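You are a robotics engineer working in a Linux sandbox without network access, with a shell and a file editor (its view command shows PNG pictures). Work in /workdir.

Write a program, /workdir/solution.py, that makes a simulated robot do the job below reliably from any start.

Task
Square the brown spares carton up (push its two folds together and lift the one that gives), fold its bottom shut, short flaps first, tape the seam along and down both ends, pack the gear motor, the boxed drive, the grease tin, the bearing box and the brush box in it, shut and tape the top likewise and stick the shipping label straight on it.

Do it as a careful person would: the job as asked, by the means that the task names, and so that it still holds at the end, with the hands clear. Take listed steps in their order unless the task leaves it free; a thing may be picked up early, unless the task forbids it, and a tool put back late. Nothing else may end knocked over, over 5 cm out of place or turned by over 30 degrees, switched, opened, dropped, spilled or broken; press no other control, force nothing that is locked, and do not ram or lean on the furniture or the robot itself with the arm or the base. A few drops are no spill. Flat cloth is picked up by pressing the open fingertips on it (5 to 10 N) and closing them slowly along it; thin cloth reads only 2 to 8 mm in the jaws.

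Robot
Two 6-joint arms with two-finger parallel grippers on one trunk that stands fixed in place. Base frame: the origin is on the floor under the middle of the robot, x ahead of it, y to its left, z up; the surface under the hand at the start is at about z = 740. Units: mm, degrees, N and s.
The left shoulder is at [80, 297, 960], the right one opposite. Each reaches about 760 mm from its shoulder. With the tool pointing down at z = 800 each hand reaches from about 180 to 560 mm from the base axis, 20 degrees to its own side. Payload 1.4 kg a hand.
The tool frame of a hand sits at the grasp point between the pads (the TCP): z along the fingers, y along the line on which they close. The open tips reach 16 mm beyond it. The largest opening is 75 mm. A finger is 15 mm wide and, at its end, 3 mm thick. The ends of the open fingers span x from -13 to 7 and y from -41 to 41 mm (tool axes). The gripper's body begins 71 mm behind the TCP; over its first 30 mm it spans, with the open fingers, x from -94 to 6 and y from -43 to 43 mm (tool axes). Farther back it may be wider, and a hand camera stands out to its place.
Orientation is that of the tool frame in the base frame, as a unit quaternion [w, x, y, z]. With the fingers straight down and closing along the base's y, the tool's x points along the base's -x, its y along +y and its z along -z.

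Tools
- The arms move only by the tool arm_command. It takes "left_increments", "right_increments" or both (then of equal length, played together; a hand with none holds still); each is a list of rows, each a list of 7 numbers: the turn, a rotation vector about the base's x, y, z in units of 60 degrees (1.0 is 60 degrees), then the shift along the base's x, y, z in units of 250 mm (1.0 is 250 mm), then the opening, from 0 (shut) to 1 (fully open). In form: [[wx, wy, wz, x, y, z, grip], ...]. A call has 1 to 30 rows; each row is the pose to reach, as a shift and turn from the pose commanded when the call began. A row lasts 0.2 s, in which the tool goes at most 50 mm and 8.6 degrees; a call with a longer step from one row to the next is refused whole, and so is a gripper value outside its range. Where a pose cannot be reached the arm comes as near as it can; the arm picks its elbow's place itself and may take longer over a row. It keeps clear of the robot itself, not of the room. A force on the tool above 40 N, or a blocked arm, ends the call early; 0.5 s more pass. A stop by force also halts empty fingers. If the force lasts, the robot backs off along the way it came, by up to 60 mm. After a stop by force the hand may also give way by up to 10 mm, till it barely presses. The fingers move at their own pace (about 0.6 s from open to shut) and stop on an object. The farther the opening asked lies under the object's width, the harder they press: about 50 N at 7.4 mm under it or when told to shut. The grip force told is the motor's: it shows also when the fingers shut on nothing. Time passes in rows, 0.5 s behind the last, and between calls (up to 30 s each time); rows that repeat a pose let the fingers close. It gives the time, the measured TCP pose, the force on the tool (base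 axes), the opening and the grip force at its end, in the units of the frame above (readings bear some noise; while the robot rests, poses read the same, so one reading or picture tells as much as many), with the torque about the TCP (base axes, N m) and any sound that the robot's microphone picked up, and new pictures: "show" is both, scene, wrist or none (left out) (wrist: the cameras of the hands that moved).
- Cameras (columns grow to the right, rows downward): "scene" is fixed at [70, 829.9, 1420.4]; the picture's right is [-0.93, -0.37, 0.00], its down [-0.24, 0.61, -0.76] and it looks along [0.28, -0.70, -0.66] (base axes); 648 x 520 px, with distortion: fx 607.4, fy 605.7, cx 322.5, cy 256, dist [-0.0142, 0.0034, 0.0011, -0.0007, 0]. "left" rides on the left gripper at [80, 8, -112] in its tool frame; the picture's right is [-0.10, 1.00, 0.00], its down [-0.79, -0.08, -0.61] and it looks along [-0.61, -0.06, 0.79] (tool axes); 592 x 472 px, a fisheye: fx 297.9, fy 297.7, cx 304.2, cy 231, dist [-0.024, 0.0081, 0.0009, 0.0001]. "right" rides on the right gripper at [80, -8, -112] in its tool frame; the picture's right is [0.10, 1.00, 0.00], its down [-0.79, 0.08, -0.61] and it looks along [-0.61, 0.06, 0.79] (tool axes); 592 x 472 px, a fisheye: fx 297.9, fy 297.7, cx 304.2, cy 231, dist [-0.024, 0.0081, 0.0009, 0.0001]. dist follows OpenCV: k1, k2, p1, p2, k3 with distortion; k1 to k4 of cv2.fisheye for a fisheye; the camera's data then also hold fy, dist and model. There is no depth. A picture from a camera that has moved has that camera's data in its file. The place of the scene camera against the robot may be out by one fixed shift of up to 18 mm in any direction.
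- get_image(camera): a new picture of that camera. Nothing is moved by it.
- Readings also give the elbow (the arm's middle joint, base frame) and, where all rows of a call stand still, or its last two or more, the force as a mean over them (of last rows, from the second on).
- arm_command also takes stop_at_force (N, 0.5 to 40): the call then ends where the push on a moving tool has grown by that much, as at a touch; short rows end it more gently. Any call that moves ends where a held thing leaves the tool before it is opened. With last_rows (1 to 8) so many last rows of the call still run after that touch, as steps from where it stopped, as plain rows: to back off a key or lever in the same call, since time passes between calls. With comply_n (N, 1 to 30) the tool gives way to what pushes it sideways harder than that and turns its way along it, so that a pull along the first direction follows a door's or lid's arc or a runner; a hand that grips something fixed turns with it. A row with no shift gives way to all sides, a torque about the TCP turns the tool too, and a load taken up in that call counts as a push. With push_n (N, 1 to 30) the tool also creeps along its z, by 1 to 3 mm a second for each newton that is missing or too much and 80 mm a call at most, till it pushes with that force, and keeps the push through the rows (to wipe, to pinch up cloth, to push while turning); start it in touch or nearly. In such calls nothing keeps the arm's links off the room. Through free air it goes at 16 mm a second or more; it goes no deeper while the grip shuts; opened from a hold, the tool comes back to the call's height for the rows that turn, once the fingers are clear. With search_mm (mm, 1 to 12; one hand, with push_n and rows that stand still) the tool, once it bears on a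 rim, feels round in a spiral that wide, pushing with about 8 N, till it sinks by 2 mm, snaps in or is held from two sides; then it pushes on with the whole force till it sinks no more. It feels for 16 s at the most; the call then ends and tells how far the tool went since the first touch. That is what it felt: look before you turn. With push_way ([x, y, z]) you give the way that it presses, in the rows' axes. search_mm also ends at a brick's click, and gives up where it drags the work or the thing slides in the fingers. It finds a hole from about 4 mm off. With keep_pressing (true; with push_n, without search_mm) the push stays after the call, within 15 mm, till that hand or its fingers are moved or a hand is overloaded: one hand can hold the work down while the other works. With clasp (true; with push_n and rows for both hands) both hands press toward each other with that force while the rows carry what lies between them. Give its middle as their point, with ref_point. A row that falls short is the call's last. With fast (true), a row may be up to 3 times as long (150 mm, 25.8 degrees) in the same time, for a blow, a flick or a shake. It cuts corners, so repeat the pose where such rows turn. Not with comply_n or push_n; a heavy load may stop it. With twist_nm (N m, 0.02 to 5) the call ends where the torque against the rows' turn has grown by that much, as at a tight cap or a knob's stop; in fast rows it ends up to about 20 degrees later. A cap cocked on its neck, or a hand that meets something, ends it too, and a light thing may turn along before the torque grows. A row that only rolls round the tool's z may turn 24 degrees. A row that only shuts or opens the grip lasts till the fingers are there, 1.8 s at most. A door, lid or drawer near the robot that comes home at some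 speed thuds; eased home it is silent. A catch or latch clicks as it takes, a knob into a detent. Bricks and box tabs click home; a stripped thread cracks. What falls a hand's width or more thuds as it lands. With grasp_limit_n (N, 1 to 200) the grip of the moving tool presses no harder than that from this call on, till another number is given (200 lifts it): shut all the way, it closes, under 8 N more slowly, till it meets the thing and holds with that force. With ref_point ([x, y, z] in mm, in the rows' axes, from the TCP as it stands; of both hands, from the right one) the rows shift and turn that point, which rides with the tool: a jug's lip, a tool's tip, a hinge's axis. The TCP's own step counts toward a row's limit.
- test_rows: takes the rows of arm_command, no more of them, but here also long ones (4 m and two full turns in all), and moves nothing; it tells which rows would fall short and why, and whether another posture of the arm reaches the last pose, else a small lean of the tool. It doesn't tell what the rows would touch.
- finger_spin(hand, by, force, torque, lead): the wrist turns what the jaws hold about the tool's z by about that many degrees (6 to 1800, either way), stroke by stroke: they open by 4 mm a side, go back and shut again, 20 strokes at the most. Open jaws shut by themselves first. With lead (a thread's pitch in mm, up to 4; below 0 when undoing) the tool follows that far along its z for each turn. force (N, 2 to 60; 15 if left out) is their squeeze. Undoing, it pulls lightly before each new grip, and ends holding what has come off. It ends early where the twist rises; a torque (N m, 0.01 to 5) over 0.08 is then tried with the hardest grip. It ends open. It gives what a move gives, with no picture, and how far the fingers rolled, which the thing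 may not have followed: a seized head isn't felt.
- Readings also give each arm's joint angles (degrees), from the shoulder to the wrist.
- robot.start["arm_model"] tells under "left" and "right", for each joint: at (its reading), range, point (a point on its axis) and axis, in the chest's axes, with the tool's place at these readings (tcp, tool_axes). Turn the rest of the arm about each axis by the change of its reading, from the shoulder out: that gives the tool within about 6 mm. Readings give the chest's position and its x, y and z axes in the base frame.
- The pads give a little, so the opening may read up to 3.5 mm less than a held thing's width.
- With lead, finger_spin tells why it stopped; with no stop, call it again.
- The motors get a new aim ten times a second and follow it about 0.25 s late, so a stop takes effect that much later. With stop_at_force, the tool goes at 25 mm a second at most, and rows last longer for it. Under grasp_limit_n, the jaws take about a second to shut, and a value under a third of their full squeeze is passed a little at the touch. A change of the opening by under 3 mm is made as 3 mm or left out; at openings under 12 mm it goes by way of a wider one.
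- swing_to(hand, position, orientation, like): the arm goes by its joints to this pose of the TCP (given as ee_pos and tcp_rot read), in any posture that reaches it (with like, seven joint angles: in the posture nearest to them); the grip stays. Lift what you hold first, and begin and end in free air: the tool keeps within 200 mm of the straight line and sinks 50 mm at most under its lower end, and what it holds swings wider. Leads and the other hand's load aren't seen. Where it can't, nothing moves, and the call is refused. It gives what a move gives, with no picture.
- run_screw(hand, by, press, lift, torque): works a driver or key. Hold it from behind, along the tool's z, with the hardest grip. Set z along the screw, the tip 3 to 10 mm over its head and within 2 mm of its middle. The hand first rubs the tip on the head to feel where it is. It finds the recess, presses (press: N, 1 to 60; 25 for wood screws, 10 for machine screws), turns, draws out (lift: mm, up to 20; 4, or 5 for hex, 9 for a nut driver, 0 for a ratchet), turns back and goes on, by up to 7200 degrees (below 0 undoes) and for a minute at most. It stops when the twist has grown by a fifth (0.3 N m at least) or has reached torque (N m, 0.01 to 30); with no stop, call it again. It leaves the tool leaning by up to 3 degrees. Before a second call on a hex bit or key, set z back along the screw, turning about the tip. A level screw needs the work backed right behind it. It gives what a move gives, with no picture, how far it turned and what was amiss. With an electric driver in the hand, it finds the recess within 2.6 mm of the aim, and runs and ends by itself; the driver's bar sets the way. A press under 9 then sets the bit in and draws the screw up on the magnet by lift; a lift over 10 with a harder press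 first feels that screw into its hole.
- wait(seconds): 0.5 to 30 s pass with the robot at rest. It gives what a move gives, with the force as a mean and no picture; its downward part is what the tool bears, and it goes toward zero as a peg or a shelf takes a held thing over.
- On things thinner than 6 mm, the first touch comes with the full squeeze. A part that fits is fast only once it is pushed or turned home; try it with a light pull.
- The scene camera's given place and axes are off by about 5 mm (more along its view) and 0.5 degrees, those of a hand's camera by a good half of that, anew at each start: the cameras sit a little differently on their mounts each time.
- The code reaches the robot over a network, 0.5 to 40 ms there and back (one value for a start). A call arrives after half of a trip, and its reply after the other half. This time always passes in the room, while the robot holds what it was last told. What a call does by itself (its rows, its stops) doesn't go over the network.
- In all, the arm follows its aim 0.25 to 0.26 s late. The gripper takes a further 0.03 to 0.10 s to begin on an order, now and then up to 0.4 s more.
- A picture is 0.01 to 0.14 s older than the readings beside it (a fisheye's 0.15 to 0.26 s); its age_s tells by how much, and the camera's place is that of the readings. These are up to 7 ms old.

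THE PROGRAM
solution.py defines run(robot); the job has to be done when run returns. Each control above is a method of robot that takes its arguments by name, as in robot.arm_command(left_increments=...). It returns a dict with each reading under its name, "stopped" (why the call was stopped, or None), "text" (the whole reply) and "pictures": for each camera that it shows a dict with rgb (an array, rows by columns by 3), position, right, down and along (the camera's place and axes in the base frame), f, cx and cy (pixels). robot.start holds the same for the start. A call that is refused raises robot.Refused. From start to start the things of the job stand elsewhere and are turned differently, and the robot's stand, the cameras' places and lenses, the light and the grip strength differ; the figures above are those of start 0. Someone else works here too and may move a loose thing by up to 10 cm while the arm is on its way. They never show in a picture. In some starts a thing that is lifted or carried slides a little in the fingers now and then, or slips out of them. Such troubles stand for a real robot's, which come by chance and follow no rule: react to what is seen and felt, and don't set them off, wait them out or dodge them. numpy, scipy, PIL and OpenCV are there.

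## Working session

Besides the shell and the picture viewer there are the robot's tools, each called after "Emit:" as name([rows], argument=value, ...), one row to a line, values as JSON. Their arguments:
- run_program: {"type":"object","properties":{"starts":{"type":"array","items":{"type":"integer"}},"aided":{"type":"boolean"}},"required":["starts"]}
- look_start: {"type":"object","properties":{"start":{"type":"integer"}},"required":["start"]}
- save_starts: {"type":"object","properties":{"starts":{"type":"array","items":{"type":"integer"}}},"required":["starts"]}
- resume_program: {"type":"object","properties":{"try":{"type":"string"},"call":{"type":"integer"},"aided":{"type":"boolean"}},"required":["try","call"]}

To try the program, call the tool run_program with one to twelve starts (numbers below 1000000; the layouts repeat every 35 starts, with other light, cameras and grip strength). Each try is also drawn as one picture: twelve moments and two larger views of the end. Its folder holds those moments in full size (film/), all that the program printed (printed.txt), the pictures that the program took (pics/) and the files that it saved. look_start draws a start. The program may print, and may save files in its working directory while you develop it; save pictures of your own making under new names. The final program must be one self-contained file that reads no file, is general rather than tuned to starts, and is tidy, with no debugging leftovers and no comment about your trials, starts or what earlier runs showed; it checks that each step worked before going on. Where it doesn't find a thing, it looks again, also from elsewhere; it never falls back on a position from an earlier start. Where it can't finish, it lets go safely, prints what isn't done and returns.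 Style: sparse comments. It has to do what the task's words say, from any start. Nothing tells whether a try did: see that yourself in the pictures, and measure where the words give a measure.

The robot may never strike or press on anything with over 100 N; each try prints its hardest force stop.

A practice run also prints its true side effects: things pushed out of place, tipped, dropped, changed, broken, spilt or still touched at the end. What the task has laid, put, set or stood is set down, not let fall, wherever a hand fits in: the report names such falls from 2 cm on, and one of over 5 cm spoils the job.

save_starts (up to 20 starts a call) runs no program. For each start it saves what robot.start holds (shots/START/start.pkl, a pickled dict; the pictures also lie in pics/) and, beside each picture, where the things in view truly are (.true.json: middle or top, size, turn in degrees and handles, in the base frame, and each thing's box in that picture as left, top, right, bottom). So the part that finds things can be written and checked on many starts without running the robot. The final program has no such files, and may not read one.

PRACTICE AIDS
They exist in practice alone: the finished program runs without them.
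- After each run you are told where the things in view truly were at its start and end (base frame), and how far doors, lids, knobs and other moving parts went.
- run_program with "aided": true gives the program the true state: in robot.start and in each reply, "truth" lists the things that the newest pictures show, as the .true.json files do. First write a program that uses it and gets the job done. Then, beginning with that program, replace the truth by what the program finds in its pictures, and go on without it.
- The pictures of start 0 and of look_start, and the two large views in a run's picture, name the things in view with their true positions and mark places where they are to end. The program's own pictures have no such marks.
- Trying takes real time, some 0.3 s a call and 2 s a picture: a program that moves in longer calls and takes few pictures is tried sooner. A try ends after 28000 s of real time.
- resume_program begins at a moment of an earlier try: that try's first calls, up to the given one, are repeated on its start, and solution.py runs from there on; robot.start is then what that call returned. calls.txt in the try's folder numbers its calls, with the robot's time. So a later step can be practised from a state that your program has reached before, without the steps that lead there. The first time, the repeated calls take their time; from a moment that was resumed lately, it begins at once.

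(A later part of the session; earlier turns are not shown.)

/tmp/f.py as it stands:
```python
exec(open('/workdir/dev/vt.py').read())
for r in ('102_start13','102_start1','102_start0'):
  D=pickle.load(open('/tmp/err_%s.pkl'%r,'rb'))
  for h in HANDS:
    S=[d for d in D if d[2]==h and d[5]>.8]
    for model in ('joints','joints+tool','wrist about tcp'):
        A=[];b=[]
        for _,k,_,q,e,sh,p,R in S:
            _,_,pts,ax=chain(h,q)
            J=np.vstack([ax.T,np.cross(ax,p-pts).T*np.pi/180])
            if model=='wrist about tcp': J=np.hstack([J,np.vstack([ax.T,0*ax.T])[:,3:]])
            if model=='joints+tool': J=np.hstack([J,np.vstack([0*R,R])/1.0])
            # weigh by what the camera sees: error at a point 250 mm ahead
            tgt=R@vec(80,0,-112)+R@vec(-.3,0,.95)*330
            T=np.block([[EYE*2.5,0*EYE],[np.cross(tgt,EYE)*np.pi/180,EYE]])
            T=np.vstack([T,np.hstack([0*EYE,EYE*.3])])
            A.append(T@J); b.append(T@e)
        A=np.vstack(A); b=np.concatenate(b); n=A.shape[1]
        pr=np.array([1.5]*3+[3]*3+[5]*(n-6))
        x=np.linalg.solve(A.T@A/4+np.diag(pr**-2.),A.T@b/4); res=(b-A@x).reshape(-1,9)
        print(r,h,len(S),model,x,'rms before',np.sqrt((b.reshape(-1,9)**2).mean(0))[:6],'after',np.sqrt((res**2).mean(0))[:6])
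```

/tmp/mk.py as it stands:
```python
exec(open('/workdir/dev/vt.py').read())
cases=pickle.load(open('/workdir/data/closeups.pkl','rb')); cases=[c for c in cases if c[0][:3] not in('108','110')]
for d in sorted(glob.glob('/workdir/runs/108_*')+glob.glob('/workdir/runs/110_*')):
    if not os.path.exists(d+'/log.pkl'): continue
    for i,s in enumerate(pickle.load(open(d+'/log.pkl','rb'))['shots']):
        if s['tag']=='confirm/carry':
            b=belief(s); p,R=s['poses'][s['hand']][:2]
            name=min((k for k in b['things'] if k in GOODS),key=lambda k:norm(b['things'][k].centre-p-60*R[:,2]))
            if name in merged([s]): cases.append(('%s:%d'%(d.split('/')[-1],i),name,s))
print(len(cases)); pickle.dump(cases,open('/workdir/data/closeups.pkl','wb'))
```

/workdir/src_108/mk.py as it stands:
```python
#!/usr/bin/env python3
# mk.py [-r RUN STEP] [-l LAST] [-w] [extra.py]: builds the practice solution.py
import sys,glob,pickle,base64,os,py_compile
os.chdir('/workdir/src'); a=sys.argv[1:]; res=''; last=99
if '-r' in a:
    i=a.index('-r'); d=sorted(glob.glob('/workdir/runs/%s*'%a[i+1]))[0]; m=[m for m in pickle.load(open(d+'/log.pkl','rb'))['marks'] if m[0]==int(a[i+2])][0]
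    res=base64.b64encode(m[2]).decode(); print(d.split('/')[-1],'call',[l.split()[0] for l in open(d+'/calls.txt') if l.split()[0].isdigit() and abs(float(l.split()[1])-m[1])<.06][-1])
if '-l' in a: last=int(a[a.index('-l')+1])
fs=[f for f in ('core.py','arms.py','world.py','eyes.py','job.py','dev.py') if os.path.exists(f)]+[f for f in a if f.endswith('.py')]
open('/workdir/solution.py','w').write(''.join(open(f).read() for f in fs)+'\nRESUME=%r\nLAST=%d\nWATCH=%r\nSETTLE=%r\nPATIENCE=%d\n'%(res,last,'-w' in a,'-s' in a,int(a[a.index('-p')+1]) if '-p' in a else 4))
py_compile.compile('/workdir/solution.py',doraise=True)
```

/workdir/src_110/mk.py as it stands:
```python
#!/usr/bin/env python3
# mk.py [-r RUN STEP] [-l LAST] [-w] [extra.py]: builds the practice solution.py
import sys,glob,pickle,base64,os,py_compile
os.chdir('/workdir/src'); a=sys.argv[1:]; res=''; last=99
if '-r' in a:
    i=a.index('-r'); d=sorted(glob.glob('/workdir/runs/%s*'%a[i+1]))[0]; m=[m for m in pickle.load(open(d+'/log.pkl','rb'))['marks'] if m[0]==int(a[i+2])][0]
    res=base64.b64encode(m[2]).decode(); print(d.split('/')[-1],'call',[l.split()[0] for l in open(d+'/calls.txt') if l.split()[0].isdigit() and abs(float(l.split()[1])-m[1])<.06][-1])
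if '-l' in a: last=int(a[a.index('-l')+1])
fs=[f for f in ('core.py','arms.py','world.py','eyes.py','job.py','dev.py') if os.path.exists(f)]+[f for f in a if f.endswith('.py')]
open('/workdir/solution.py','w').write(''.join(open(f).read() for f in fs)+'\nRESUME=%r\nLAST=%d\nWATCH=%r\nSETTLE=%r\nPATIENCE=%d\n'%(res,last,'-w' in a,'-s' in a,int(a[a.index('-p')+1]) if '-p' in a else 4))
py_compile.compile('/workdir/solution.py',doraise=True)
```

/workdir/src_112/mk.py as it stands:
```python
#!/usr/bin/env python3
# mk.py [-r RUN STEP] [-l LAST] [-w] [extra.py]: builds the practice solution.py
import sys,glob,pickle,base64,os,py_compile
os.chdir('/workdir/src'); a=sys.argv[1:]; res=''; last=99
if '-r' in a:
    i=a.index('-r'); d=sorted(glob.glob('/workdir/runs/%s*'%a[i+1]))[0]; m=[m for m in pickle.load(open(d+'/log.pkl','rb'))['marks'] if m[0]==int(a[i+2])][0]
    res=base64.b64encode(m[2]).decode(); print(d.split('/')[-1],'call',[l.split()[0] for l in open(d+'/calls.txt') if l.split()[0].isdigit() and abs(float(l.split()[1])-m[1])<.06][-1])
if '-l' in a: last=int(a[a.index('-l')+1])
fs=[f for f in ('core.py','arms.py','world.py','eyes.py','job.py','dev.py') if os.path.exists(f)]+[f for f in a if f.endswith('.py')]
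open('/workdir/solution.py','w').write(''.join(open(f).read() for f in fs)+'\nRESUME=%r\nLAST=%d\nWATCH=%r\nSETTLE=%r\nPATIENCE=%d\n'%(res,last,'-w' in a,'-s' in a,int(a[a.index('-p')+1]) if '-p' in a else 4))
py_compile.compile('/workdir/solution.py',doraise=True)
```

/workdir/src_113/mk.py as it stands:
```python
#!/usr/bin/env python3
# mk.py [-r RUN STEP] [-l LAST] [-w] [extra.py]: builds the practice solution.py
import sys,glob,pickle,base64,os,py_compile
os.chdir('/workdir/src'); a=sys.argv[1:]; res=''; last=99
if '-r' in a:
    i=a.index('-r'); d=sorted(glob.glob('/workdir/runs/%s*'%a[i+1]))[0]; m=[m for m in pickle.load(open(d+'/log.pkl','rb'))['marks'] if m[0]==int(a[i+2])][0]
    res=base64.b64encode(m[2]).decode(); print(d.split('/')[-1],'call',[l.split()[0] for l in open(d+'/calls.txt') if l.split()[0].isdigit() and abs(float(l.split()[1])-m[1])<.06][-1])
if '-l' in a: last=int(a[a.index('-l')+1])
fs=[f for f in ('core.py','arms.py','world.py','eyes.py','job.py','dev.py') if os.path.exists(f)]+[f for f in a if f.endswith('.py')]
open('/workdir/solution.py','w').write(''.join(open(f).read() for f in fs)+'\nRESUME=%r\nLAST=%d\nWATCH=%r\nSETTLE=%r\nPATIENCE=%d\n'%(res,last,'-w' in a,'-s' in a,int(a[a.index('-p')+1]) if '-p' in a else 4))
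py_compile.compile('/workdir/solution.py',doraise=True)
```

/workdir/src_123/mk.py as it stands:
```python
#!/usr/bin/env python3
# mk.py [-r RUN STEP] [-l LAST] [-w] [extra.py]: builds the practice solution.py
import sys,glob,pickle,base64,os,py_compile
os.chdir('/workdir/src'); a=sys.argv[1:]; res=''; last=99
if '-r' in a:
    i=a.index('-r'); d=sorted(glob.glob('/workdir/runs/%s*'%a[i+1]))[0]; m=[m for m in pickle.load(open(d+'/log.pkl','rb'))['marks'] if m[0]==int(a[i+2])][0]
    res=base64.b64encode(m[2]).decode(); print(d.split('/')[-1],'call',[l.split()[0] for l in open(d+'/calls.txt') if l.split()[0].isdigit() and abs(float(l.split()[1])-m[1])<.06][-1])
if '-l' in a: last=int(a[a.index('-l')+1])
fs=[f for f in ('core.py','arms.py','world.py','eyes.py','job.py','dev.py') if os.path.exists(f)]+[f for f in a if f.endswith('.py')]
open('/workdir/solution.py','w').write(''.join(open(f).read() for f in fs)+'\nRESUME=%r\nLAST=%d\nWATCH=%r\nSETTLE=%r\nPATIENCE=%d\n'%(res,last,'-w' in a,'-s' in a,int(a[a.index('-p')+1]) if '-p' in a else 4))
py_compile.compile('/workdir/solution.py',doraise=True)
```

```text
truly, at the start (base frame, mm): gear motor middle [503.0, -325.0, 760.0], turned -117.0 degrees; brown spares carton inside top [437.0, 152.0, 823.0], turned -79.0 degrees; boxed drive middle [421.0, 431.0, 756.0], turned -117.0 degrees; grease tin middle [700.0, -330.0, 760.0], turned -8.0 degrees; bearing box middle [578.0, 506.0, 754.0], turned 84.0 degrees; brush box middle [410.0, 330.0, 751.0], turned -99.0 degrees; shipping label middle [675.0, 399.0, 815.0], turned -120.0 degrees; brown spares carton back bottom flap middle [423.0, -14.0, 751.0], turned to 0.0 degrees (shut 90.0, open 0.0); brown spares carton right bottom flap middle [433.0, -48.0, 745.0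], turned to -0.0 degrees (shut 90.0, open 0.0); brown spares carton front bottom flap middle [392.0, 143.0, 742.0], turned to 0.0 degrees (shut 90.0, open 0.0); brown spares carton left bottom flap middle [389.0, 178.0, 748.0], turned to 0.0 degrees (shut 90.0, open 0.0); brown spares carton back wall middle [512.0, 4.0, 751.0], turned to 178.0 degrees (shut 90.0, open 0.0); brown spares carton right wall middle [519.0, -31.0, 745.0], turned to 2.0 degrees (shut 90.0, open 0.0); red tape gun middle [525.0, -193.0, 769.0], turned 8.0 degrees; brown spares carton left wall middle [474.0, 195.0, 748.0], turned to 2.0 degrees (shut 90.0, open 0.0); brown spares carton back top flap middle [602.0, 21.0, 751.0], turned to 0.0 degrees (shut 90.0, open 0.0)
truly, at the end (base frame, mm): brown spares carton middle [438.0, 75.0, 792.0], turned -27.0 degrees; shipping label middle [413.0, 40.0, 845.0], turned -115.0 degrees; brown spares carton left top flap middle [333.0, 36.0, 839.0], turned to 90.0 degrees (shut 90.0, open 0.0); brown spares carton left wall middle [297.0, 55.0, 792.0], turned to 90.3 degrees (shut 90.0, open 0.0); brown spares carton back top flap middle [382.0, -34.0, 843.0], turned to 90.2 degrees (shut 90.0, open 0.0); brown spares carton back wall middle [364.0, -70.0, 792.0], turned to 89.7 degrees (shut 90.0, open 0.0); brown spares carton front top flap middle [420.0, 39.0, 843.0], turned to 90.3 degrees (shut 90.0, open 0.0); brown spares carton right top flap middle [469.0, -31.0, 839.0], turned to 90.0 degrees (shut 90.0, open 0.0); red tape gun middle [529.0, -196.0, 769.0], turned 9.0 degrees; brown spares carton right wall middle [505.0, -50.0, 792.0], turned to 90.3 degrees (shut 90.0, open 0.0)
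truly, parts that move: brown spares carton back bottom flap turns from 90 (shut) to 0 (open) degrees: 0 at the start, -4.3 to 90.3 on the way, 90 at the end; brown spares carton right bottom flap turns from 90 (shut) to 0 (open) degrees: -0 at the start, -0.1 to 143.8 on the way, 89.7 at the end; brown spares carton front bottom flap turns from 90 (shut) to 0 (open) degrees: 0 at the start, -2.2 to 90.3 on the way, 90 at the end; brown spares carton left bottom flap turns from 90 (shut) to 0 (open) degrees: 0 at the start, 0 to 143.6 on the way, 89.7 at the end; brown spares carton back wall turns from 90 (shut) to 0 (open) degrees: 178 at the start, 45 to 178 on the way, 89.7 at the end; brown spares carton right wall turns from 90 (shut) to 0 (open) degrees: 2 at the start, 2 to 135 on the way, 90.3 at the end; brown spares carton left wall turns from 90 (shut) to 0 (open) degrees: 2 at the start, 2 to 135 on the way, 90.3 at the end; brown spares carton back top flap turns from 90 (shut) to 0 (open) degrees: 0 at the start, -7.8 to 90.3 on the way, 90.2 at the end

start 89: the program ran to its end; ended at 952 s after 471 calls; force stops 0; side effects: none; picture: runs/123_start89/film.png
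truly, at the start (base frame, mm): brown spares carton middle [424.0, 161.0, 742.0], turned -58.0 degrees; gear motor middle [350.0, -342.0, 760.0], turned -167.0 degrees; brown spares carton inside top [386.0, 137.0, 823.0], turned -58.0 degrees; boxed drive middle [331.0, 400.0, 756.0], turned -97.0 degrees; grease tin middle [567.0, -318.0, 760.0], turned 1.0 degrees; bearing box middle [313.0, 481.0, 754.0], turned 170.0 degrees; brush box middle [438.0, 381.0, 751.0], turned -83.0 degrees; shipping label middle [624.0, 399.0, 815.0], turned -67.0 degrees; brown spares carton left bottom flap middle [331.0, 144.0, 748.0], turned to 0.0 degrees (shut 90.0, open 0.0); brown spares carton left wall middle [405.0, 190.0, 748.0], turned to 2.0 degrees (shut 90.0, open 0.0); brown spares carton front bottom flap middle [346.0, 112.0, 742.0], turned to 0.0 degrees (shut 90.0, open 0.0); red tape gun middle [482.0, -198.0, 769.0], turned 5.0 degrees; brown spares carton left top flap middle [479.0, 237.0, 748.0], turned to 0.0 degrees (shut 90.0, open 0.0); brown spares carton front top flap middle [501.0, 209.0, 742.0], turned to 0.0 degrees (shut 90.0, open 0.0); brown spares carton right bottom flap middle [454.0, -51.0, 745.0], turned to -0.0 degrees (shut 90.0, open 0.0); brown spares carton back bottom flap middle [432.0, -23.0, 751.0], turned to 0.0 degrees (shut 90.0, open 0.0)
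truly, at the end (base frame, mm): brown spares carton middle [424.0, 96.0, 792.0], turned -25.0 degrees; shipping label middle [404.0, 48.0, 845.0], turned -116.0 degrees; brown spares carton left top flap middle [320.0, 54.0, 839.0], turned to 90.0 degrees (shut 90.0, open 0.0); brown spares carton front top flap middle [406.0, 60.0, 843.0], turned to 90.3 degrees (shut 90.0, open 0.0); brown spares carton left wall middle [283.0, 72.0, 792.0], turned to 90.0 degrees (shut 90.0, open 0.0); brown spares carton back top flap middle [371.0, -15.0, 843.0], turned to 90.2 degrees (shut 90.0, open 0.0); brown spares carton back wall middle [354.0, -52.0, 792.0], turned to 90.0 degrees (shut 90.0, open 0.0); red tape gun middle [481.0, -191.0, 769.0], turned 6.0 degrees; brown spares carton right top flap middle [458.0, -10.0, 839.0], turned to 90.0 degrees (shut 90.0, open 0.0); brown spares carton right wall middle [495.0, -27.0, 792.0], turned to 90.0 degrees (shut 90.0, open 0.0)
truly, parts that move: brown spares carton left bottom flap turns from 90 (shut) to 0 (open) degrees: 0 at the start, 0 to 142.1 on the way, 89.7 at the end; brown spares carton left wall turns from 90 (shut) to 0 (open) degrees: 2 at the start, 2 to 135 on the way, 90 at the end; brown spares carton front bottom flap turns from 90 (shut) to 0 (open) degrees: 0 at the start, -3 to 90.3 on the way, 90 at the end; brown spares carton left top flap turns from 90 (shut) to 0 (open) degrees: 0 at the start, -72.8 to 127.2 on the way, 90 at the end; brown spares carton front top flap turns from 90 (shut) to 0 (open) degrees: 0 at the start, -1.1 to 90.3 on the way, 90.3 at the end; brown spares carton right bottom flap turns from 90 (shut) to 0 (open) degrees: -0 at the start, -0 to 144.9 on the way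, 89.7 at the end; brown spares carton back bottom flap turns from 90 (shut) to 0 (open) degrees: 0 at the start, -3 to 90.3 on the way, 90 at the end; brown spares carton back wall turns from 90 (shut) to 0 (open) degrees: 178 at the start, 45 to 178 on the way, 90 at the end

start 90: the program ran to its end; ended at 966 s after 469 calls; force stops 0; side effects: none; picture: runs/123_start90/film.png
truly, at the start (base frame, mm): gear motor middle [335.0, -447.0, 760.0], turned -76.0 degrees; brown spares carton inside top [390.0, 80.0, 823.0], turned -90.0 degrees; boxed drive middle [480.0, 402.0, 756.0], turned -178.0 degrees; grease tin middle [577.0, -440.0, 760.0], turned 135.0 degrees; bearing box middle [293.0, 429.0, 754.0], turned -146.0 degrees; brush box middle [391.0, 398.0, 751.0], turned -76.0 degrees; shipping label middle [555.0, 295.0, 815.0], turned -90.0 degrees; brown spares carton left bottom flap middle [348.0, 115.0, 748.0], turned to 0.0 degrees (shut 90.0, open 0.0); brown spares carton left wall middle [435.0, 115.0, 748.0], turned to 2.0 degrees (shut 90.0, open 0.0); brown spares carton front bottom flap middle [344.0, 80.0, 742.0], turned to 0.0 degrees (shut 90.0, open 0.0); brown spares carton left top flap middle [522.0, 115.0, 748.0], turned to 0.0 degrees (shut 90.0, open 0.0); red tape gun middle [459.0, -296.0, 769.0], turned 10.0 degrees; brown spares carton front top flap middle [526.0, 80.0, 742.0], turned to 0.0 degrees (shut 90.0, open 0.0); label feeder middle [581.0, 295.0, 777.0], turned -90.0 degrees; brown spares carton back bottom flap middle [344.0, -80.0, 751.0], turned to 0.0 degrees (shut 90.0, open 0.0); brown spares carton back wall middle [435.0, -80.0, 751.0], turned to 178.0 degrees (shut 90.0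, open 0.0)
truly, at the end (base frame, mm): brown spares carton middle [453.0, 64.0, 792.0], turned -32.0 degrees; shipping label middle [432.0, 10.0, 845.0], turned -122.0 degrees; brown spares carton left top flap middle [347.0, 34.0, 839.0], turned to 90.0 degrees (shut 90.0, open 0.0); brown spares carton back top flap middle [391.0, -43.0, 843.0], turned to 90.2 degrees (shut 90.0, open 0.0); red tape gun middle [467.0, -292.0, 769.0], turned 11.0 degrees; brown spares carton back wall middle [370.0, -77.0, 792.0], turned to 91.1 degrees (shut 90.0, open 0.0); brown spares carton left wall middle [311.0, 54.0, 792.0], turned to 88.9 degrees (shut 90.0, open 0.0); brown spares carton front top flap middle [431.0, 29.0, 843.0], turned to 90.3 degrees (shut 90.0, open 0.0); brown spares carton right top flap middle [476.0, -47.0, 839.0], turned to 90.0 degrees (shut 90.0, open 0.0); label feeder middle [581.0, 295.0, 777.0], turned -90.0 degrees; brown spares carton right wall middle [511.0, -68.0, 792.0], turned to 88.9 degrees (shut 90.0, open 0.0)
truly, parts that move: brown spares carton left bottom flap turns from 90 (shut) to 0 (open) degrees: 0 at the start, 0 to 144 on the way, 89.7 at the end; brown spares carton left wall turns from 90 (shut) to 0 (open) degrees: 2 at the start, 2 to 135 on the way, 88.9 at the end; brown spares carton front bottom flap turns from 90 (shut) to 0 (open) degrees: 0 at the start, -2.7 to 90.3 on the way, 90 at the end; brown spares carton left top flap turns from 90 (shut) to 0 (open) degrees: 0 at the start, -73.4 to 126.6 on the way, 90 at the end; brown spares carton front top flap turns from 90 (shut) to 0 (open) degrees: 0 at the start, -3 to 90.3 on the way, 90.3 at the end; brown spares carton back bottom flap turns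 from 90 (shut) to 0 (open) degrees: 0 at the start, -2.7 to 90.3 on the way, 90 at the end; brown spares carton back wall turns from 90 (shut) to 0 (open) degrees: 178 at the start, 45 to 178 on the way, 91.1 at the end; brown spares carton right bottom flap turns from 90 (shut) to 0 (open) degrees: -0 at the start, -0 to 143.7 on the way, 89.7 at the end

start 91: the program ran to its end; ended at 940 s after 454 calls; force stops 0; side effects: none; picture: runs/123_start91/film.png
truly, at the start (base frame, mm): brown spares carton middle [435.0, 130.0, 742.0], turned -90.0 degrees; gear motor middle [304.0, -435.0, 760.0], turned -26.0 degrees; brown spares carton inside top [390.0, 130.0, 823.0], turned -90.0 degrees; boxed drive middle [390.0, 434.0, 756.0], turned 72.0 degrees; grease tin middle [412.0, -387.0, 760.0], turned 21.0 degrees; bearing box middle [291.0, 469.0, 754.0], turned 177.0 degrees; brush box middle [305.0, 401.0, 751.0], turned -180.0 degrees; shipping label middle [555.0, 345.0, 815.0], turned -90.0 degrees; brown spares carton left bottom flap middle [348.0, 165.0, 748.0], turned to 0.0 degrees (shut 90.0, open 0.0); red tape gun middle [459.0, -246.0, 769.0], turned 10.0 degrees; brown spares carton front bottom flap middle [344.0, 130.0, 742.0], turned to 0.0 degrees (shut 90.0, open 0.0); brown spares carton left wall middle [435.0, 165.0, 748.0], turned to 2.0 degrees (shut 90.0, open 0.0); brown spares carton left top flap middle [522.0, 165.0, 748.0], turned to 0.0 degrees (shut 90.0, open 0.0); label feeder middle [581.0, 345.0, 777.0], turned -90.0 degrees; brown spares carton front top flap middle [526.0, 130.0, 742.0], turned to 0.0 degrees (shut 90.0, open 0.0); brown spares carton right bottom flap middle [348.0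, -65.0, 745.0], turned to -0.0 degrees (shut 90.0, open 0.0)
truly, at the end (base frame, mm): brown spares carton middle [424.0, 74.0, 792.0], turned -26.0 degrees; shipping label middle [402.0, 26.0, 845.0], turned -116.0 degrees; brown spares carton left top flap middle [320.0, 34.0, 839.0], turned to 90.0 degrees (shut 90.0, open 0.0); brown spares carton back top flap middle [370.0, -36.0, 843.0], turned to 90.2 degrees (shut 90.0, open 0.0); brown spares carton back wall middle [353.0, -73.0, 792.0], turned to 90.1 degrees (shut 90.0, open 0.0); red tape gun middle [464.0, -239.0, 769.0], turned 12.0 degrees; brown spares carton front top flap middle [406.0, 38.0, 843.0], turned to 90.3 degrees (shut 90.0, open 0.0); brown spares carton left wall middle [283.0, 52.0, 792.0], turned to 89.9 degrees (shut 90.0, open 0.0); brown spares carton right top flap middle [457.0, -33.0, 839.0], turned to 90.0 degrees (shut 90.0, open 0.0); brown spares carton right wall middle [493.0, -51.0, 792.0], turned to 89.9 degrees (shut 90.0, open 0.0); label feeder middle [581.0, 345.0, 777.0], turned -90.0 degrees
truly, parts that move: brown spares carton left bottom flap turns from 90 (shut) to 0 (open) degrees: 0 at the start, 0 to 146.1 on the way, 89.7 at the end; brown spares carton front bottom flap turns from 90 (shut) to 0 (open) degrees: 0 at the start, -6.2 to 90.3 on the way, 90 at the end; brown spares carton left wall turns from 90 (shut) to 0 (open) degrees: 2 at the start, 2 to 135 on the way, 89.9 at the end; brown spares carton left top flap turns from 90 (shut) to 0 (open) degrees: 0 at the start, -73.4 to 130.9 on the way, 90 at the end; brown spares carton front top flap turns from 90 (shut) to 0 (open) degrees: 0 at the start, -1.7 to 90.3 on the way, 90.3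 at the end; brown spares carton right bottom flap turns from 90 (shut) to 0 (open) degrees: -0 at the start, -0 to 142.7 on the way, 89.7 at the end; brown spares carton back bottom flap turns from 90 (shut) to 0 (open) degrees: 0 at the start, -3 to 90.3 on the way, 90 at the end; brown spares carton right wall turns from 90 (shut) to 0 (open) degrees: 2 at the start, 2 to 135 on the way, 89.9 at the end

start 92: the program ran to its end; ended at 1068 s after 535 calls; force stops 0; side effects: none; picture: runs/123_start92/film.png
truly, at the start (base frame, mm): brown spares carton middle [535.0, 230.0, 742.0], turned -90.0 degrees; gear motor middle [487.0, -280.0, 760.0], turned -73.0 degrees; brown spares carton inside top [490.0, 230.0, 823.0], turned -90.0 degrees; boxed drive middle [466.0, 597.0, 756.0], turned -87.0 degrees; grease tin middle [630.0, -320.0, 760.0], turned 54.0 degrees; bearing box middle [389.0, 377.0, 754.0], turned 67.0 degrees; brush box middle [576.0, 435.0, 751.0], turned -7.0 degrees; shipping label middle [655.0, 445.0, 815.0], turned -90.0 degrees; brown spares carton right bottom flap middle [448.0, 35.0, 745.0], turned to -0.0 degrees (shut 90.0, open 0.0); brown spares carton back bottom flap middle [444.0, 70.0, 751.0], turned to 0.0 degrees (shut 90.0, open 0.0); brown spares carton left bottom flap middle [448.0, 265.0, 748.0], turned to 0.0 degrees (shut 90.0, open 0.0); brown spares carton front bottom flap middle [444.0, 230.0, 742.0], turned to 0.0 degrees (shut 90.0, open 0.0); brown spares carton back wall middle [535.0, 70.0, 751.0], turned to 178.0 degrees (shut 90.0, open 0.0); brown spares carton left wall middle [535.0, 265.0, 748.0], turned to 2.0 degrees (shut 90.0, open 0.0); red tape gun middle [559.0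, -146.0, 769.0], turned 10.0 degrees; brown spares carton back top flap middle [626.0, 70.0, 751.0], turned to 0.0 degrees (shut 90.0, open 0.0)
truly, at the end (base frame, mm): brown spares carton middle [479.0, 152.0, 792.0], turned -18.0 degrees; shipping label middle [464.0, 102.0, 845.0], turned -107.0 degrees; brown spares carton left top flap middle [381.0, 98.0, 839.0], turned to 90.0 degrees (shut 90.0, open 0.0); brown spares carton left wall middle [343.0, 111.0, 792.0], turned to 89.6 degrees (shut 90.0, open 0.0); brown spares carton front top flap middle [466.0, 114.0, 843.0], turned to 90.3 degrees (shut 90.0, open 0.0); brown spares carton back top flap middle [441.0, 35.0, 843.0], turned to 90.2 degrees (shut 90.0, open 0.0); brown spares carton back wall middle [429.0, -4.0, 792.0], turned to 90.4 degrees (shut 90.0, open 0.0); brown spares carton right top flap middle [526.0, 51.0, 839.0], turned to 90.0 degrees (shut 90.0, open 0.0); red tape gun middle [575.0, -126.0, 769.0], turned 11.0 degrees
truly, parts that move: brown spares carton right bottom flap turns from 90 (shut) to 0 (open) degrees: -0 at the start, -0 to 141.8 on the way, 89.7 at the end; brown spares carton back bottom flap turns from 90 (shut) to 0 (open) degrees: 0 at the start, -4.2 to 90.3 on the way, 90 at the end; brown spares carton left bottom flap turns from 90 (shut) to 0 (open) degrees: 0 at the start, 0 to 147.4 on the way, 89.7 at the end; brown spares carton front bottom flap turns from 90 (shut) to 0 (open) degrees: 0 at the start, -2.2 to 90.3 on the way, 90 at the end; brown spares carton back wall turns from 90 (shut) to 0 (open) degrees: 178 at the start, 45 to 178 on the way, 90.4 at the end; brown spares carton left wall turns from 90 (shut) to 0 (open) degrees: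 2 at the start, 2 to 135 on the way, 89.6 at the end; brown spares carton back top flap turns from 90 (shut) to 0 (open) degrees: 0 at the start, -8.8 to 90.3 on the way, 90.2 at the end; brown spares carton right wall turns from 90 (shut) to 0 (open) degrees: 2 at the start, 2 to 94.4 on the way, 89.6 at the end

start 93: the program ran to its end; ended at 1055 s after 492 calls; force stops 0; side effects: none; picture: runs/123_start93/film.png
truly, at the start (base frame, mm): brown spares carton middle [487.0, 29.0, 742.0], turned -83.0 degrees; gear motor middle [445.0, -523.0, 760.0], turned -39.0 degrees; brown spares carton inside top [443.0, 24.0, 823.0], turned -83.0 degrees; boxed drive middle [498.0, 221.0, 756.0], turned 78.0 degrees; grease tin middle [613.0, -500.0, 760.0], turned -171.0 degrees; bearing box middle [410.0, 301.0, 754.0], turned 46.0 degrees; brush box middle [579.0, 310.0, 751.0], turned -175.0 degrees; shipping label middle [679.0, 258.0, 815.0], turned -120.0 degrees; brown spares carton right bottom flap middle [423.0, -175.0, 745.0], turned to -0.0 degrees (shut 90.0, open 0.0); brown spares carton back bottom flap middle [415.0, -141.0, 751.0], turned to 0.0 degrees (shut 90.0, open 0.0)
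truly, at the end (base frame, mm): brown spares carton middle [484.0, 61.0, 792.0], turned -29.0 degrees; shipping label middle [466.0, 22.0, 845.0], turned -119.0 degrees; brown spares carton left top flap middle [377.0, 27.0, 839.0], turned to 90.0 degrees (shut 90.0, open 0.0); brown spares carton back top flap middle [423.0, -46.0, 843.0], turned to 90.1 degrees (shut 90.0, open 0.0); brown spares carton left wall middle [342.0, 47.0, 792.0], turned to 90.0 degrees (shut 90.0, open 0.0); brown spares carton back wall middle [403.0, -82.0, 792.0], turned to 90.0 degrees (shut 90.0, open 0.0); brown spares carton front top flap middle [464.0, 26.0, 843.0], turned to 90.3 degrees (shut 90.0, open 0.0); brown spares carton right top flap middle [510.0, -47.0, 839.0], turned to 90.0 degrees (shut 90.0, open 0.0); brown spares carton right wall middle [545.0, -68.0, 792.0], turned to 90.0 degrees (shut 90.0, open 0.0); red tape gun middle [598.0, -326.0, 769.0], turned 11.0 degrees
truly, parts that move: brown spares carton right bottom flap turns from 90 (shut) to 0 (open) degrees: -0 at the start, -0 to 145.2 on the way, 89.7 at the end; brown spares carton back bottom flap turns from 90 (shut) to 0 (open) degrees: 0 at the start, -3.1 to 90.3 on the way, 90 at the end; brown spares carton left bottom flap turns from 90 (shut) to 0 (open) degrees: 0 at the start, 0 to 142.9 on the way, 89.7 at the end; brown spares carton back wall turns from 90 (shut) to 0 (open) degrees: 178 at the start, 45 to 178 on the way, 90 at the end; brown spares carton front bottom flap turns from 90 (shut) to 0 (open) degrees: 0 at the start, -2.1 to 90.3 on the way, 90 at the end; brown spares carton left wall turns from 90 (shut) to 0 (open) degrees: 2 at the start, 2 to 135 on the way, 90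 at the end; brown spares carton left top flap turns from 90 (shut) to 0 (open) degrees: 0 at the start, -73.7 to 126.1 on the way, 90 at the end; brown spares carton back top flap turns from 90 (shut) to 0 (open) degrees: 0 at the start, -8.4 to 90.2 on the way, 90.1 at the end
```

```bash
cd /workdir; cat dev/lastpics.py; ls runs/123_start83/pics | grep png | tr '\n' ' '; echo; ls runs/123_start83 runs/123_start83/film; cmp <(cd src; ./mkfinal.py /tmp/f.py >/dev/null; cat /tmp/f.py) solution.py && echo same
```

```text
import sys,glob,os,cv2,numpy as np
d=sys.argv[1]; a,b=int(sys.argv[2]),int(sys.argv[3]); n=int(sys.argv[4]) if sys.argv[4:] else 4
fs=[f for f in sorted(glob.glob(d+'/pics/*.png')) if a<=int(os.path.basename(f)[:3])<=b]
ims=[]
for f in fs:
    im=cv2.resize(cv2.imread(f),(1600//n,1276//n),interpolation=cv2.INTER_AREA); cv2.putText(im,os.path.basename(f),(5,18),0,.55,(0,255,255),2); ims.append(im)
while len(ims)%n: ims.append(0*ims[0])
cv2.imwrite('/tmp/m.png',np.vstack([np.hstack(ims[i:i+n]) for i in range(0,len(ims),n)])); print(len(fs))
000_left.png 000_right.png 000_scene.png 002_left.png 003_right.png 005_left.png 006_right.png 008_left.png 009_right.png 012_right.png 024_right.png 027_left.png 028_right.png 034_left.png 035_right.png 037_left.png 038_right.png 045_left.png 046_right.png 048_left.png 049_right.png 069_left.png 071_right.png 084_left.png 085_right.png 100_left.png 101_right.png 103_left.png 104_right.png 107_left.png 108_right.png 115_left.png 116_right.png 119_left.png 120_right.png 122_left.png 123_right.png 130_left.png 131_right.png 134_left.png 135_right.png 137_left.png 138_right.png 145_left.png 146_right.png 148_left.png 149_right.png 152_left.png 153_right.png 160_left.png 161_right.png 163_left.png 164_right.png 166_left.png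 167_right.png 174_left.png 175_right.png 177_left.png 178_right.png 181_left.png 182_right.png 188_left.png 189_right.png 192_left.png 193_right.png 195_left.png 196_right.png 203_left.png 204_right.png 206_left.png 207_right.png 209_left.png 210_right.png 218_right.png 229_right.png 
runs/123_start83:
calls.txt
film
film.png
pics
printed.txt
solution.py

runs/123_start83/film:
00_0s.png
01_26s.png
02_49s.png
03_71s.png
04_90s.png
05_110s.png
06_145s.png
07_175s.png
08_212s.png
09_254s.png
10_306s.png
11_354s.png
same
```

View /workdir/runs/123_start83/film.png

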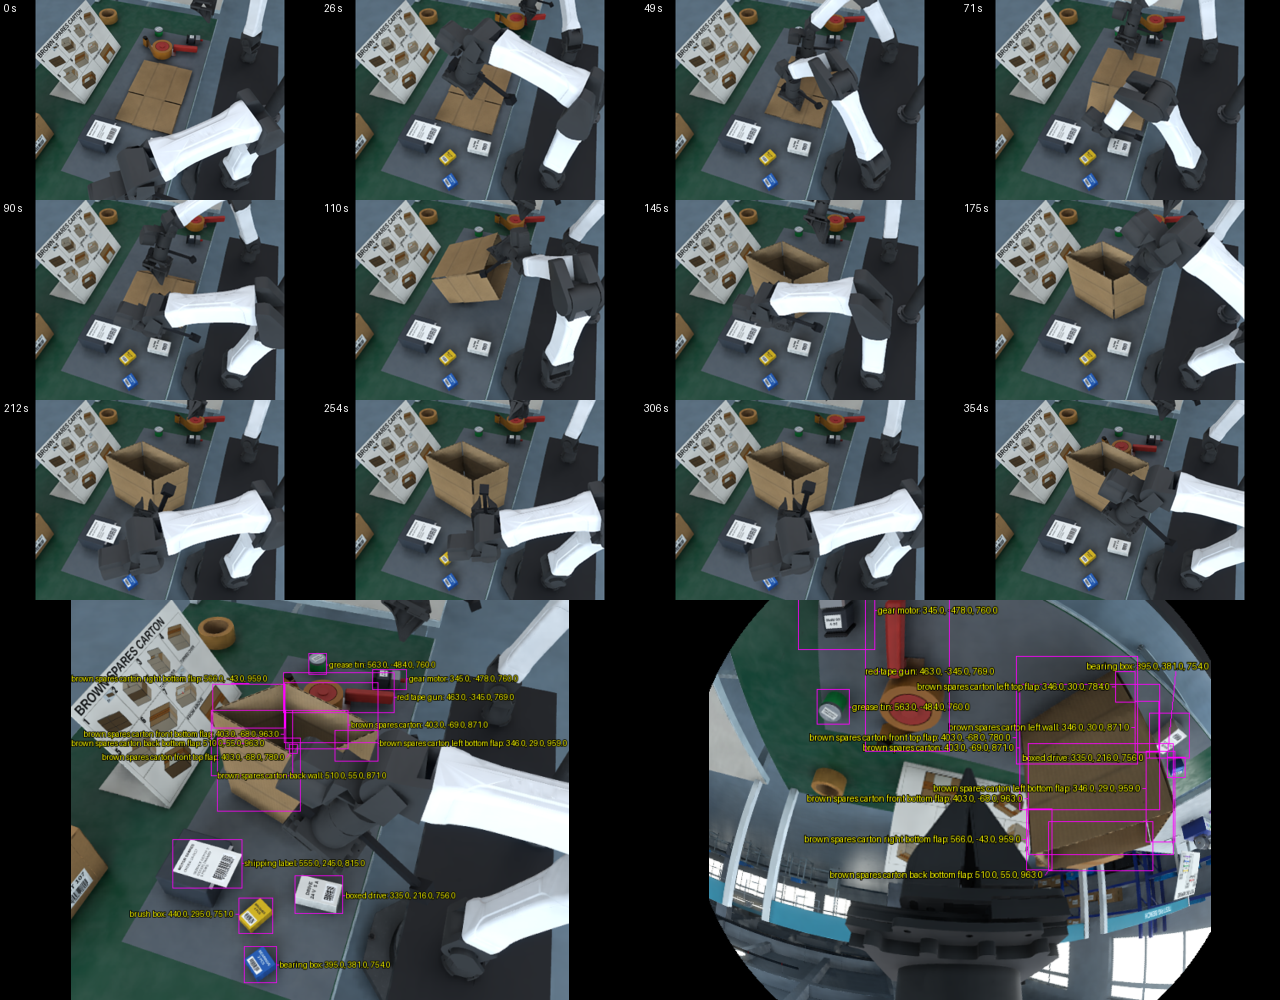

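```bash
cd /workdir; python3 dev/lastpics.py runs/123_start83 60 108 4; sed -n 48,100p runs/123_start83/calls.txt | cut -c1-120 | tr '\n' ';'; sed -n '/def turn_carton/,/def fold_long/p' src/job.py
```

```text
10
48 65.2 s arm_command;49 70.5 s arm_command;50 73.1 s arm_command;51 75.9 s arm_command;52 78.6 s arm_command;53 81.5 s arm_command;54 90.1 s wait;55 93.4 s arm_command;56 95.0 s arm_command;57 95.1 s get_image;58 95.1 s get_image;59 97.3 s arm_command;60 103.1 s arm_command;61 108.1 s arm_command;62 109.6 s arm_command;63 112.0 s arm_command;64 115.5 s arm_command;65 116.8 s arm_command;66 118.3 s arm_command;67 121.0 s arm_command;68 121.1 s get_image;69 121.1 s get_image;70 128.8 s arm_command;71 130.0 s arm_command;72 131.2 s arm_command;73 132.1 s arm_command;74 133.2 s arm_command;75 134.2 s arm_command;76 135.2 s arm_command;77 136.1 s arm_command;78 141.6 s wait;79 144.8 s arm_command;80 146.2 s arm_command;81 146.2 s get_image;82 146.3 s get_image;83 152.0 s arm_command;84 152.0 s get_image;85 152.1 s get_image;86 157.7 s arm_command;87 157.8 s get_image;88 157.8 s get_image;89 162.4 s arm_command;90 164.9 s arm_command;91 166.0 s arm_command;92 168.6 s arm_command;93 170.0 s arm_command;94 170.0 s get_image;95 170.1 s get_image;96 174.8 s arm_command;97 174.9 s get_image;98 174.9 s get_image;99 181.0 s arm_command;100 181.0 s get_image;    def turn_carton(self, place, az):
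        """Carries the carton by an upright long flap to a place, with its seam toward az."""
        arms, c = self.arms, self.carton
        share = np.linspace(0, 1, 7)
        skew, along = (g.reshape(-1, 1) for g in np.meshgrid(np.arange(-10, 56, 5.0), np.arange(-45, 46, 15.0)))
        boxes, options = TRUNK + self.boxes('carton'), []
        for hand, k, back, by in product(HANDS, (1, 3), (0, 180), wrap(az - c.az, 180) + vec(-180, 0, 180)):
            if abs(by) < 125 and abs(c.flaps[k]) < 15:
                hold = c.crease(k) - c.centre + 60 * Z + along[..., None] * c.out(0)
                p = c.centre + share[:, None] * (place - c.centre) + apply(rot(Z, by * share), hold)
                R = aimed(c.az + back + by * share, skew)
                room = np.minimum(ease(hand, p + 12 * Z, R, hand_balls(50), boxes).min(-1),
                                  ease(hand, p[:, 0], R[:, 0], PALM, c.boxes()))
                room = np.minimum(room, joints_for(hand, p[:, ::6] + 60 * Z, R[:, ::6])[1].min(-1) + 5)
                score = np.minimum(room, 15) - .08 * np.abs(along[:, 0]) - .02 * abs(by) - .03 * np.abs(skew[:, 0])
                i = score.argmax()
                options.append((score[i], hand, p[i], R[i], by))
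        _, hand, p, R, by = max(options, key=lambda option: option[0])
        self.note('turn', _, hand, by)
        self.rest(OTHER[hand])
        self.travel(**{hand: (p[0] + 60 * Z, R[0], .65)})
        arms.move({hand: [(p[0], R[0], .65)]}, speed=70)
        self.pinch(hand)
        self.guesses = [Carton(c.centre + f * (place - c.centre), wrap(c.az + f * by - 30, 180) + 30, c.hinge, c.flaps)
                        for f in (.33, .67, 1)]
        arms.move({hand: [(a + 14 * Z, b, 0) for a, b in zip(p, R)]}, speed=80, turn=30)
        arms.move({hand: [(p[-1], R[-1], 0)]}, speed=30)
        self.release(hand, (p[-1] + 60 * Z, R[-1]), self.guesses[-1])

    def place_carton(self, for_taping=False):
        """Sees that the carton is in its place: across the robot, or with its seam pointing between the shoulders."""
        place = self.work_place(405 if for_taping else 385)
        az, turn, shift = (.1 * place[1] - 24, 6, 30) if for_taping else (90, 10, 45)
        for _ in range(2):
            c = self.carton
            if (abs(wrap(c.az - az, 180)) > turn or norm(c.centre - place) > shift) and np.abs(c.flaps[1::2]).min() < 15:
                self.turn_carton(place, az)

    # Folding

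    def fork(self, hand, x, inward, up, lean):
        """Open jaws at a hand's flap: the upper fingertip folds it, the lower one centres the carton from outside the wall."""
        c, s = self.carton, SIDE[hand]
        k = c.facing(s * Y)
        S = aimed(azimuth(-c.out(k)), lean, -90 * s)
        R = S @ rot(-Y, x[:, 1:])
        upper = c.crease(k) - inward[:, None] * c.out(k) + up[:, None] * Z + x[:, :1, None] * S[..., 0]
        return upper - TIP * R[..., 2] - 38 * R[..., 1] * np.sign(R[..., 2:, 1]), R

    def fold_pair(self, deep, dwell=.5, lead=0):
        """Folds the flaps to the left and right, as far as the last of the given stages, and lets go.

        The hand whose flap is farther in goes ahead by itself up to the stage `lead`.
        """
        arms, c = self.arms, self.carton
        angles = {h: c.flaps[c.facing(SIDE[h] * Y)] for h in HANDS}
        leader, least = max(HANDS, key=angles.get), min(angles.values())
        under = [(-110, 5, 45), (-64, 5, 45), (-50, 36, 45)] if least < -45 else [(-72, 50, 45)] if least < -12 else []
        there = under + [(-30, 50, 45), (0, 48, 45), (28, 47, 45), (48, 42, 45), (54, 20, 42)] + deep
        stages = np.array(there + deep[-2::-1] + [(52, 15, 38), (40, 50, 42), (5, 80, 42), (-35, 85, 45)], float)
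        boxes = TRUNK + self.boxes('carton') + [box for k in range(4) if k % 2 != c.facing(Y) % 2
                                                for box in c.boxes()[2 * k:2 * k + 2]]

        def score(x):
            room = [ease(h, *self.fork(h, x[:, (0, 1 + i)], *stages.T), hand_balls(75), boxes).min(-1)
                    for i, h in enumerate(HANDS)]
            return np.minimum(np.minimum(*room), 14) - np.abs(x - (15, 0, 0)) @ (.08, .08, .08)

        x = search(score, (0, -10, -10), (50, 30, 30), size=60, rounds=5)[0]
        self.note('fork', x, score(x[None]))
        ways = {h: [(p, R, 1) for p, R in zip(*(a[0] for a in self.fork(h, x[None, (0, 1 + i)], *stages.T)))]
                for i, h in enumerate(HANDS)}
        last = len(there) - 1
        self.travel(**{h: way[0] for h, way in ways.items()})
        arms.move({h: way[1:2] for h, way in ways.items()}, speed=70)
        for k in range(2, lead + 1):
            arms.track({leader: ways[leader][k]}, tries=1)
        for k in range(2, last):
            arms.track({h: way[k] for h, way in ways.items() if h != leader or k > lead}, tries=1)
        arms.track({h: way[last] for h, way in ways.items()}, within=2.5, tries=4)
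        arms.ask('wait', seconds=dwell)
        self.watch('over')
        arms.move({h: way[last + 1:] for h, way in ways.items()}, speed=90)

    def fold_short(self):
        deepest, dwell = ((44, -33, 23), 28) if self.upright() else ((34, -44, 19), 5)
        for _ in range(2):
            self.place_carton()
            self.fold_pair([(54, 0, 35), (48, -24, 27), deepest], dwell)
            self.carton.flaps[::2] = 88
            self.see_carton()
            if self.carton.flaps[::2].min() > 72:
                break

    def bending(self, hand, stages, lo, hi, best):
        """Poses for pinching the flap on a hand's side, at stages (the flap's angle, the distance from its crease)."""
        c, s = self.carton, SIDE[hand]
        k = c.facing(s * Y)
        angle, up = np.array(stages, float).T
        F = rot(Z, c.az + 90 * k) @ rot(-Y, angle)

        def poses(x):
            return c.crease(k) + apply(F, vec(0, s * x[:, 1:], up)), F @ aimed(-90 * s, x[:, :1])

        x = self.best(hand, poses, lo, hi, 30, ['carton'], lambda x: np.abs(x - best) @ (.1, .1))[0]
        return list(zip(*(a[0] for a in poses(x[None]))))

    def start_long_flap(self):
        """Bends the left long flap over the short ones, while the right hand's open fingers between them hold both down."""
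        self.place_carton(for_taping=True)
        arms, c = self.arms, self.carton
        k = c.facing(Y)
        bent = Carton(c.centre, c.az, c.hinge, 30 * (np.arange(4) == k)).boxes()

        def poses(x):
            return tipped(c.at(0, 0, c.hinge - TABLE + vec(105, 25, -17)) - x[:, 1:, None] * c.out(k),
                          aimed(azimuth(c.out(k)), x[:, :1]).repeat(3, 1))[:2]

        x = self.best('right', poses, (15, 0), (35, 30), 75, ['carton'], extra=bent[2:4] + bent[6:], enough=30)[0]
        hold = [(p, R, 1) for p, R in zip(*(a[0] for a in poses(x[None])))]
        way = self.bending('left', [(0, 120), (0, 62), (28, 62), (42, 62), (57, 62), (28, 62), (28, 125)],
                           (45, 75), (60, 95), (52, 90))

        def go(stages, grip):
            arms.move({'left': [(*way[k], grip) for k in stages]}, speed=70, turn=25)

        self.travel(right=hold[0], left=(*way[0], .6))
        go([1], .6)
        self.pinch('left')
        arms.move({'right': hold[1:]}, speed=50)
        self.watch('wedged')
        go([2], 0)
        self.watch('started')
        arms.move({'right': [hold[1], hold[0], (hold[0][0] - 110 * c.out(k) + 20 * Z, *hold[0][1:])]}, speed=100)
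        go([3, 4], 0)
        arms.ask('wait', seconds=12)
        self.watch('bent')
        go([5], 0)
        go([5, 6], .4)
        c.flaps[k] = 30
        self.see_carton()

    def fold_long(self):
```

View /tmp/m.png

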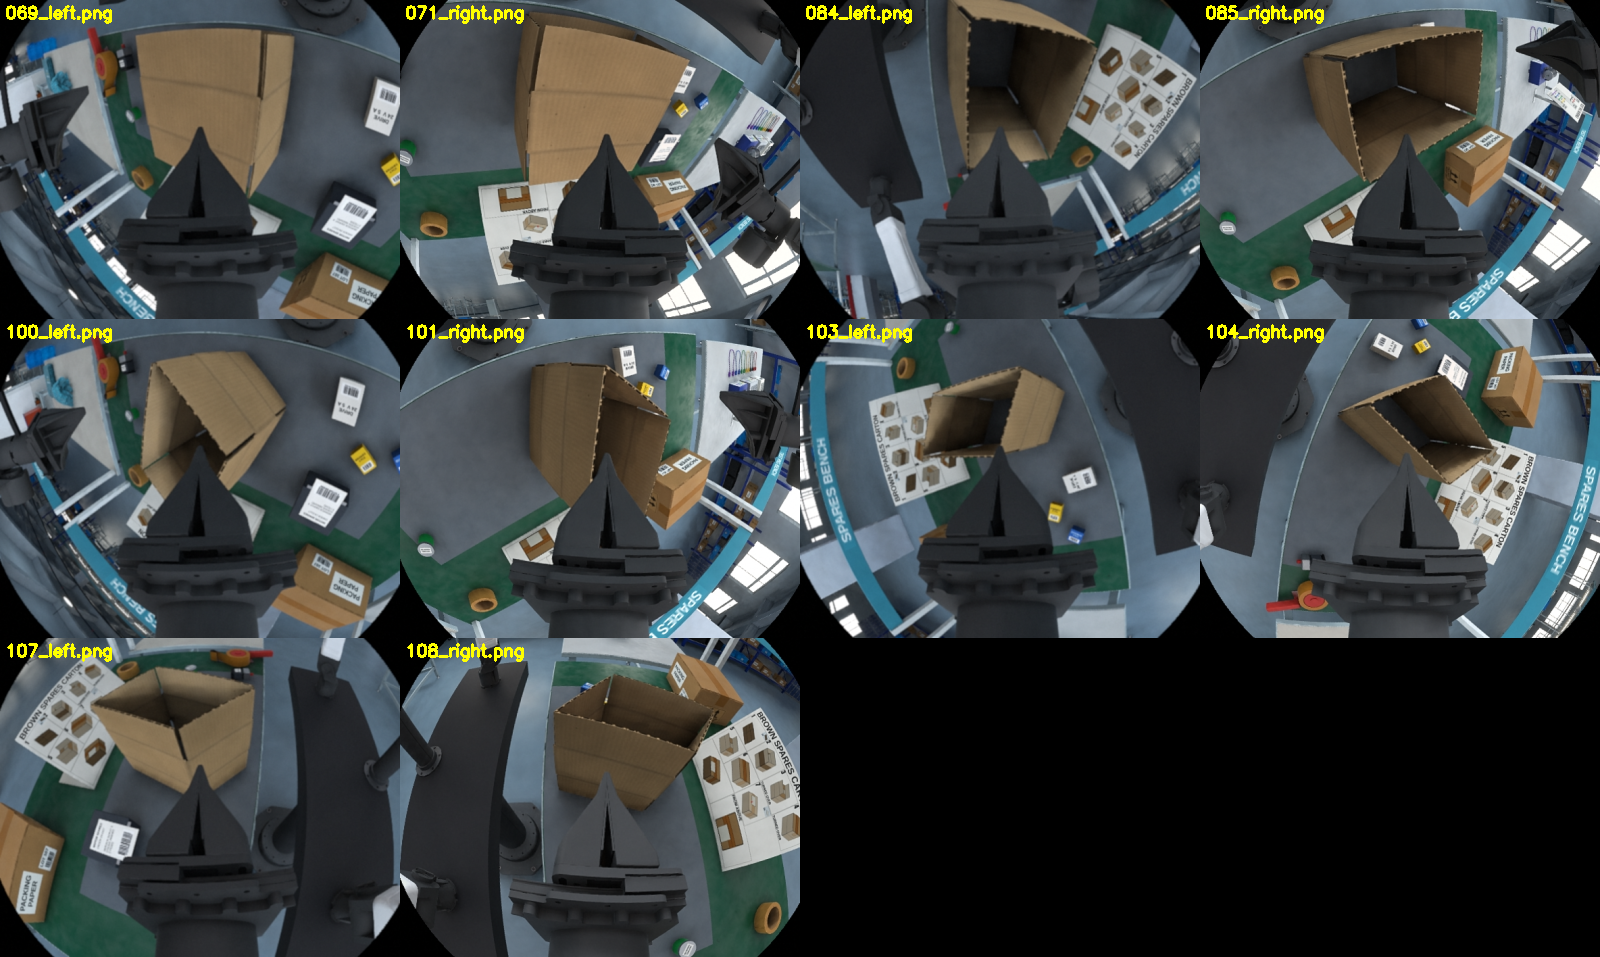

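```bash
cd /workdir/src; ./mk.py -l 5 -p 0; cp /tmp/f.py /workdir/final_123.py
```

```text
(no output)
```

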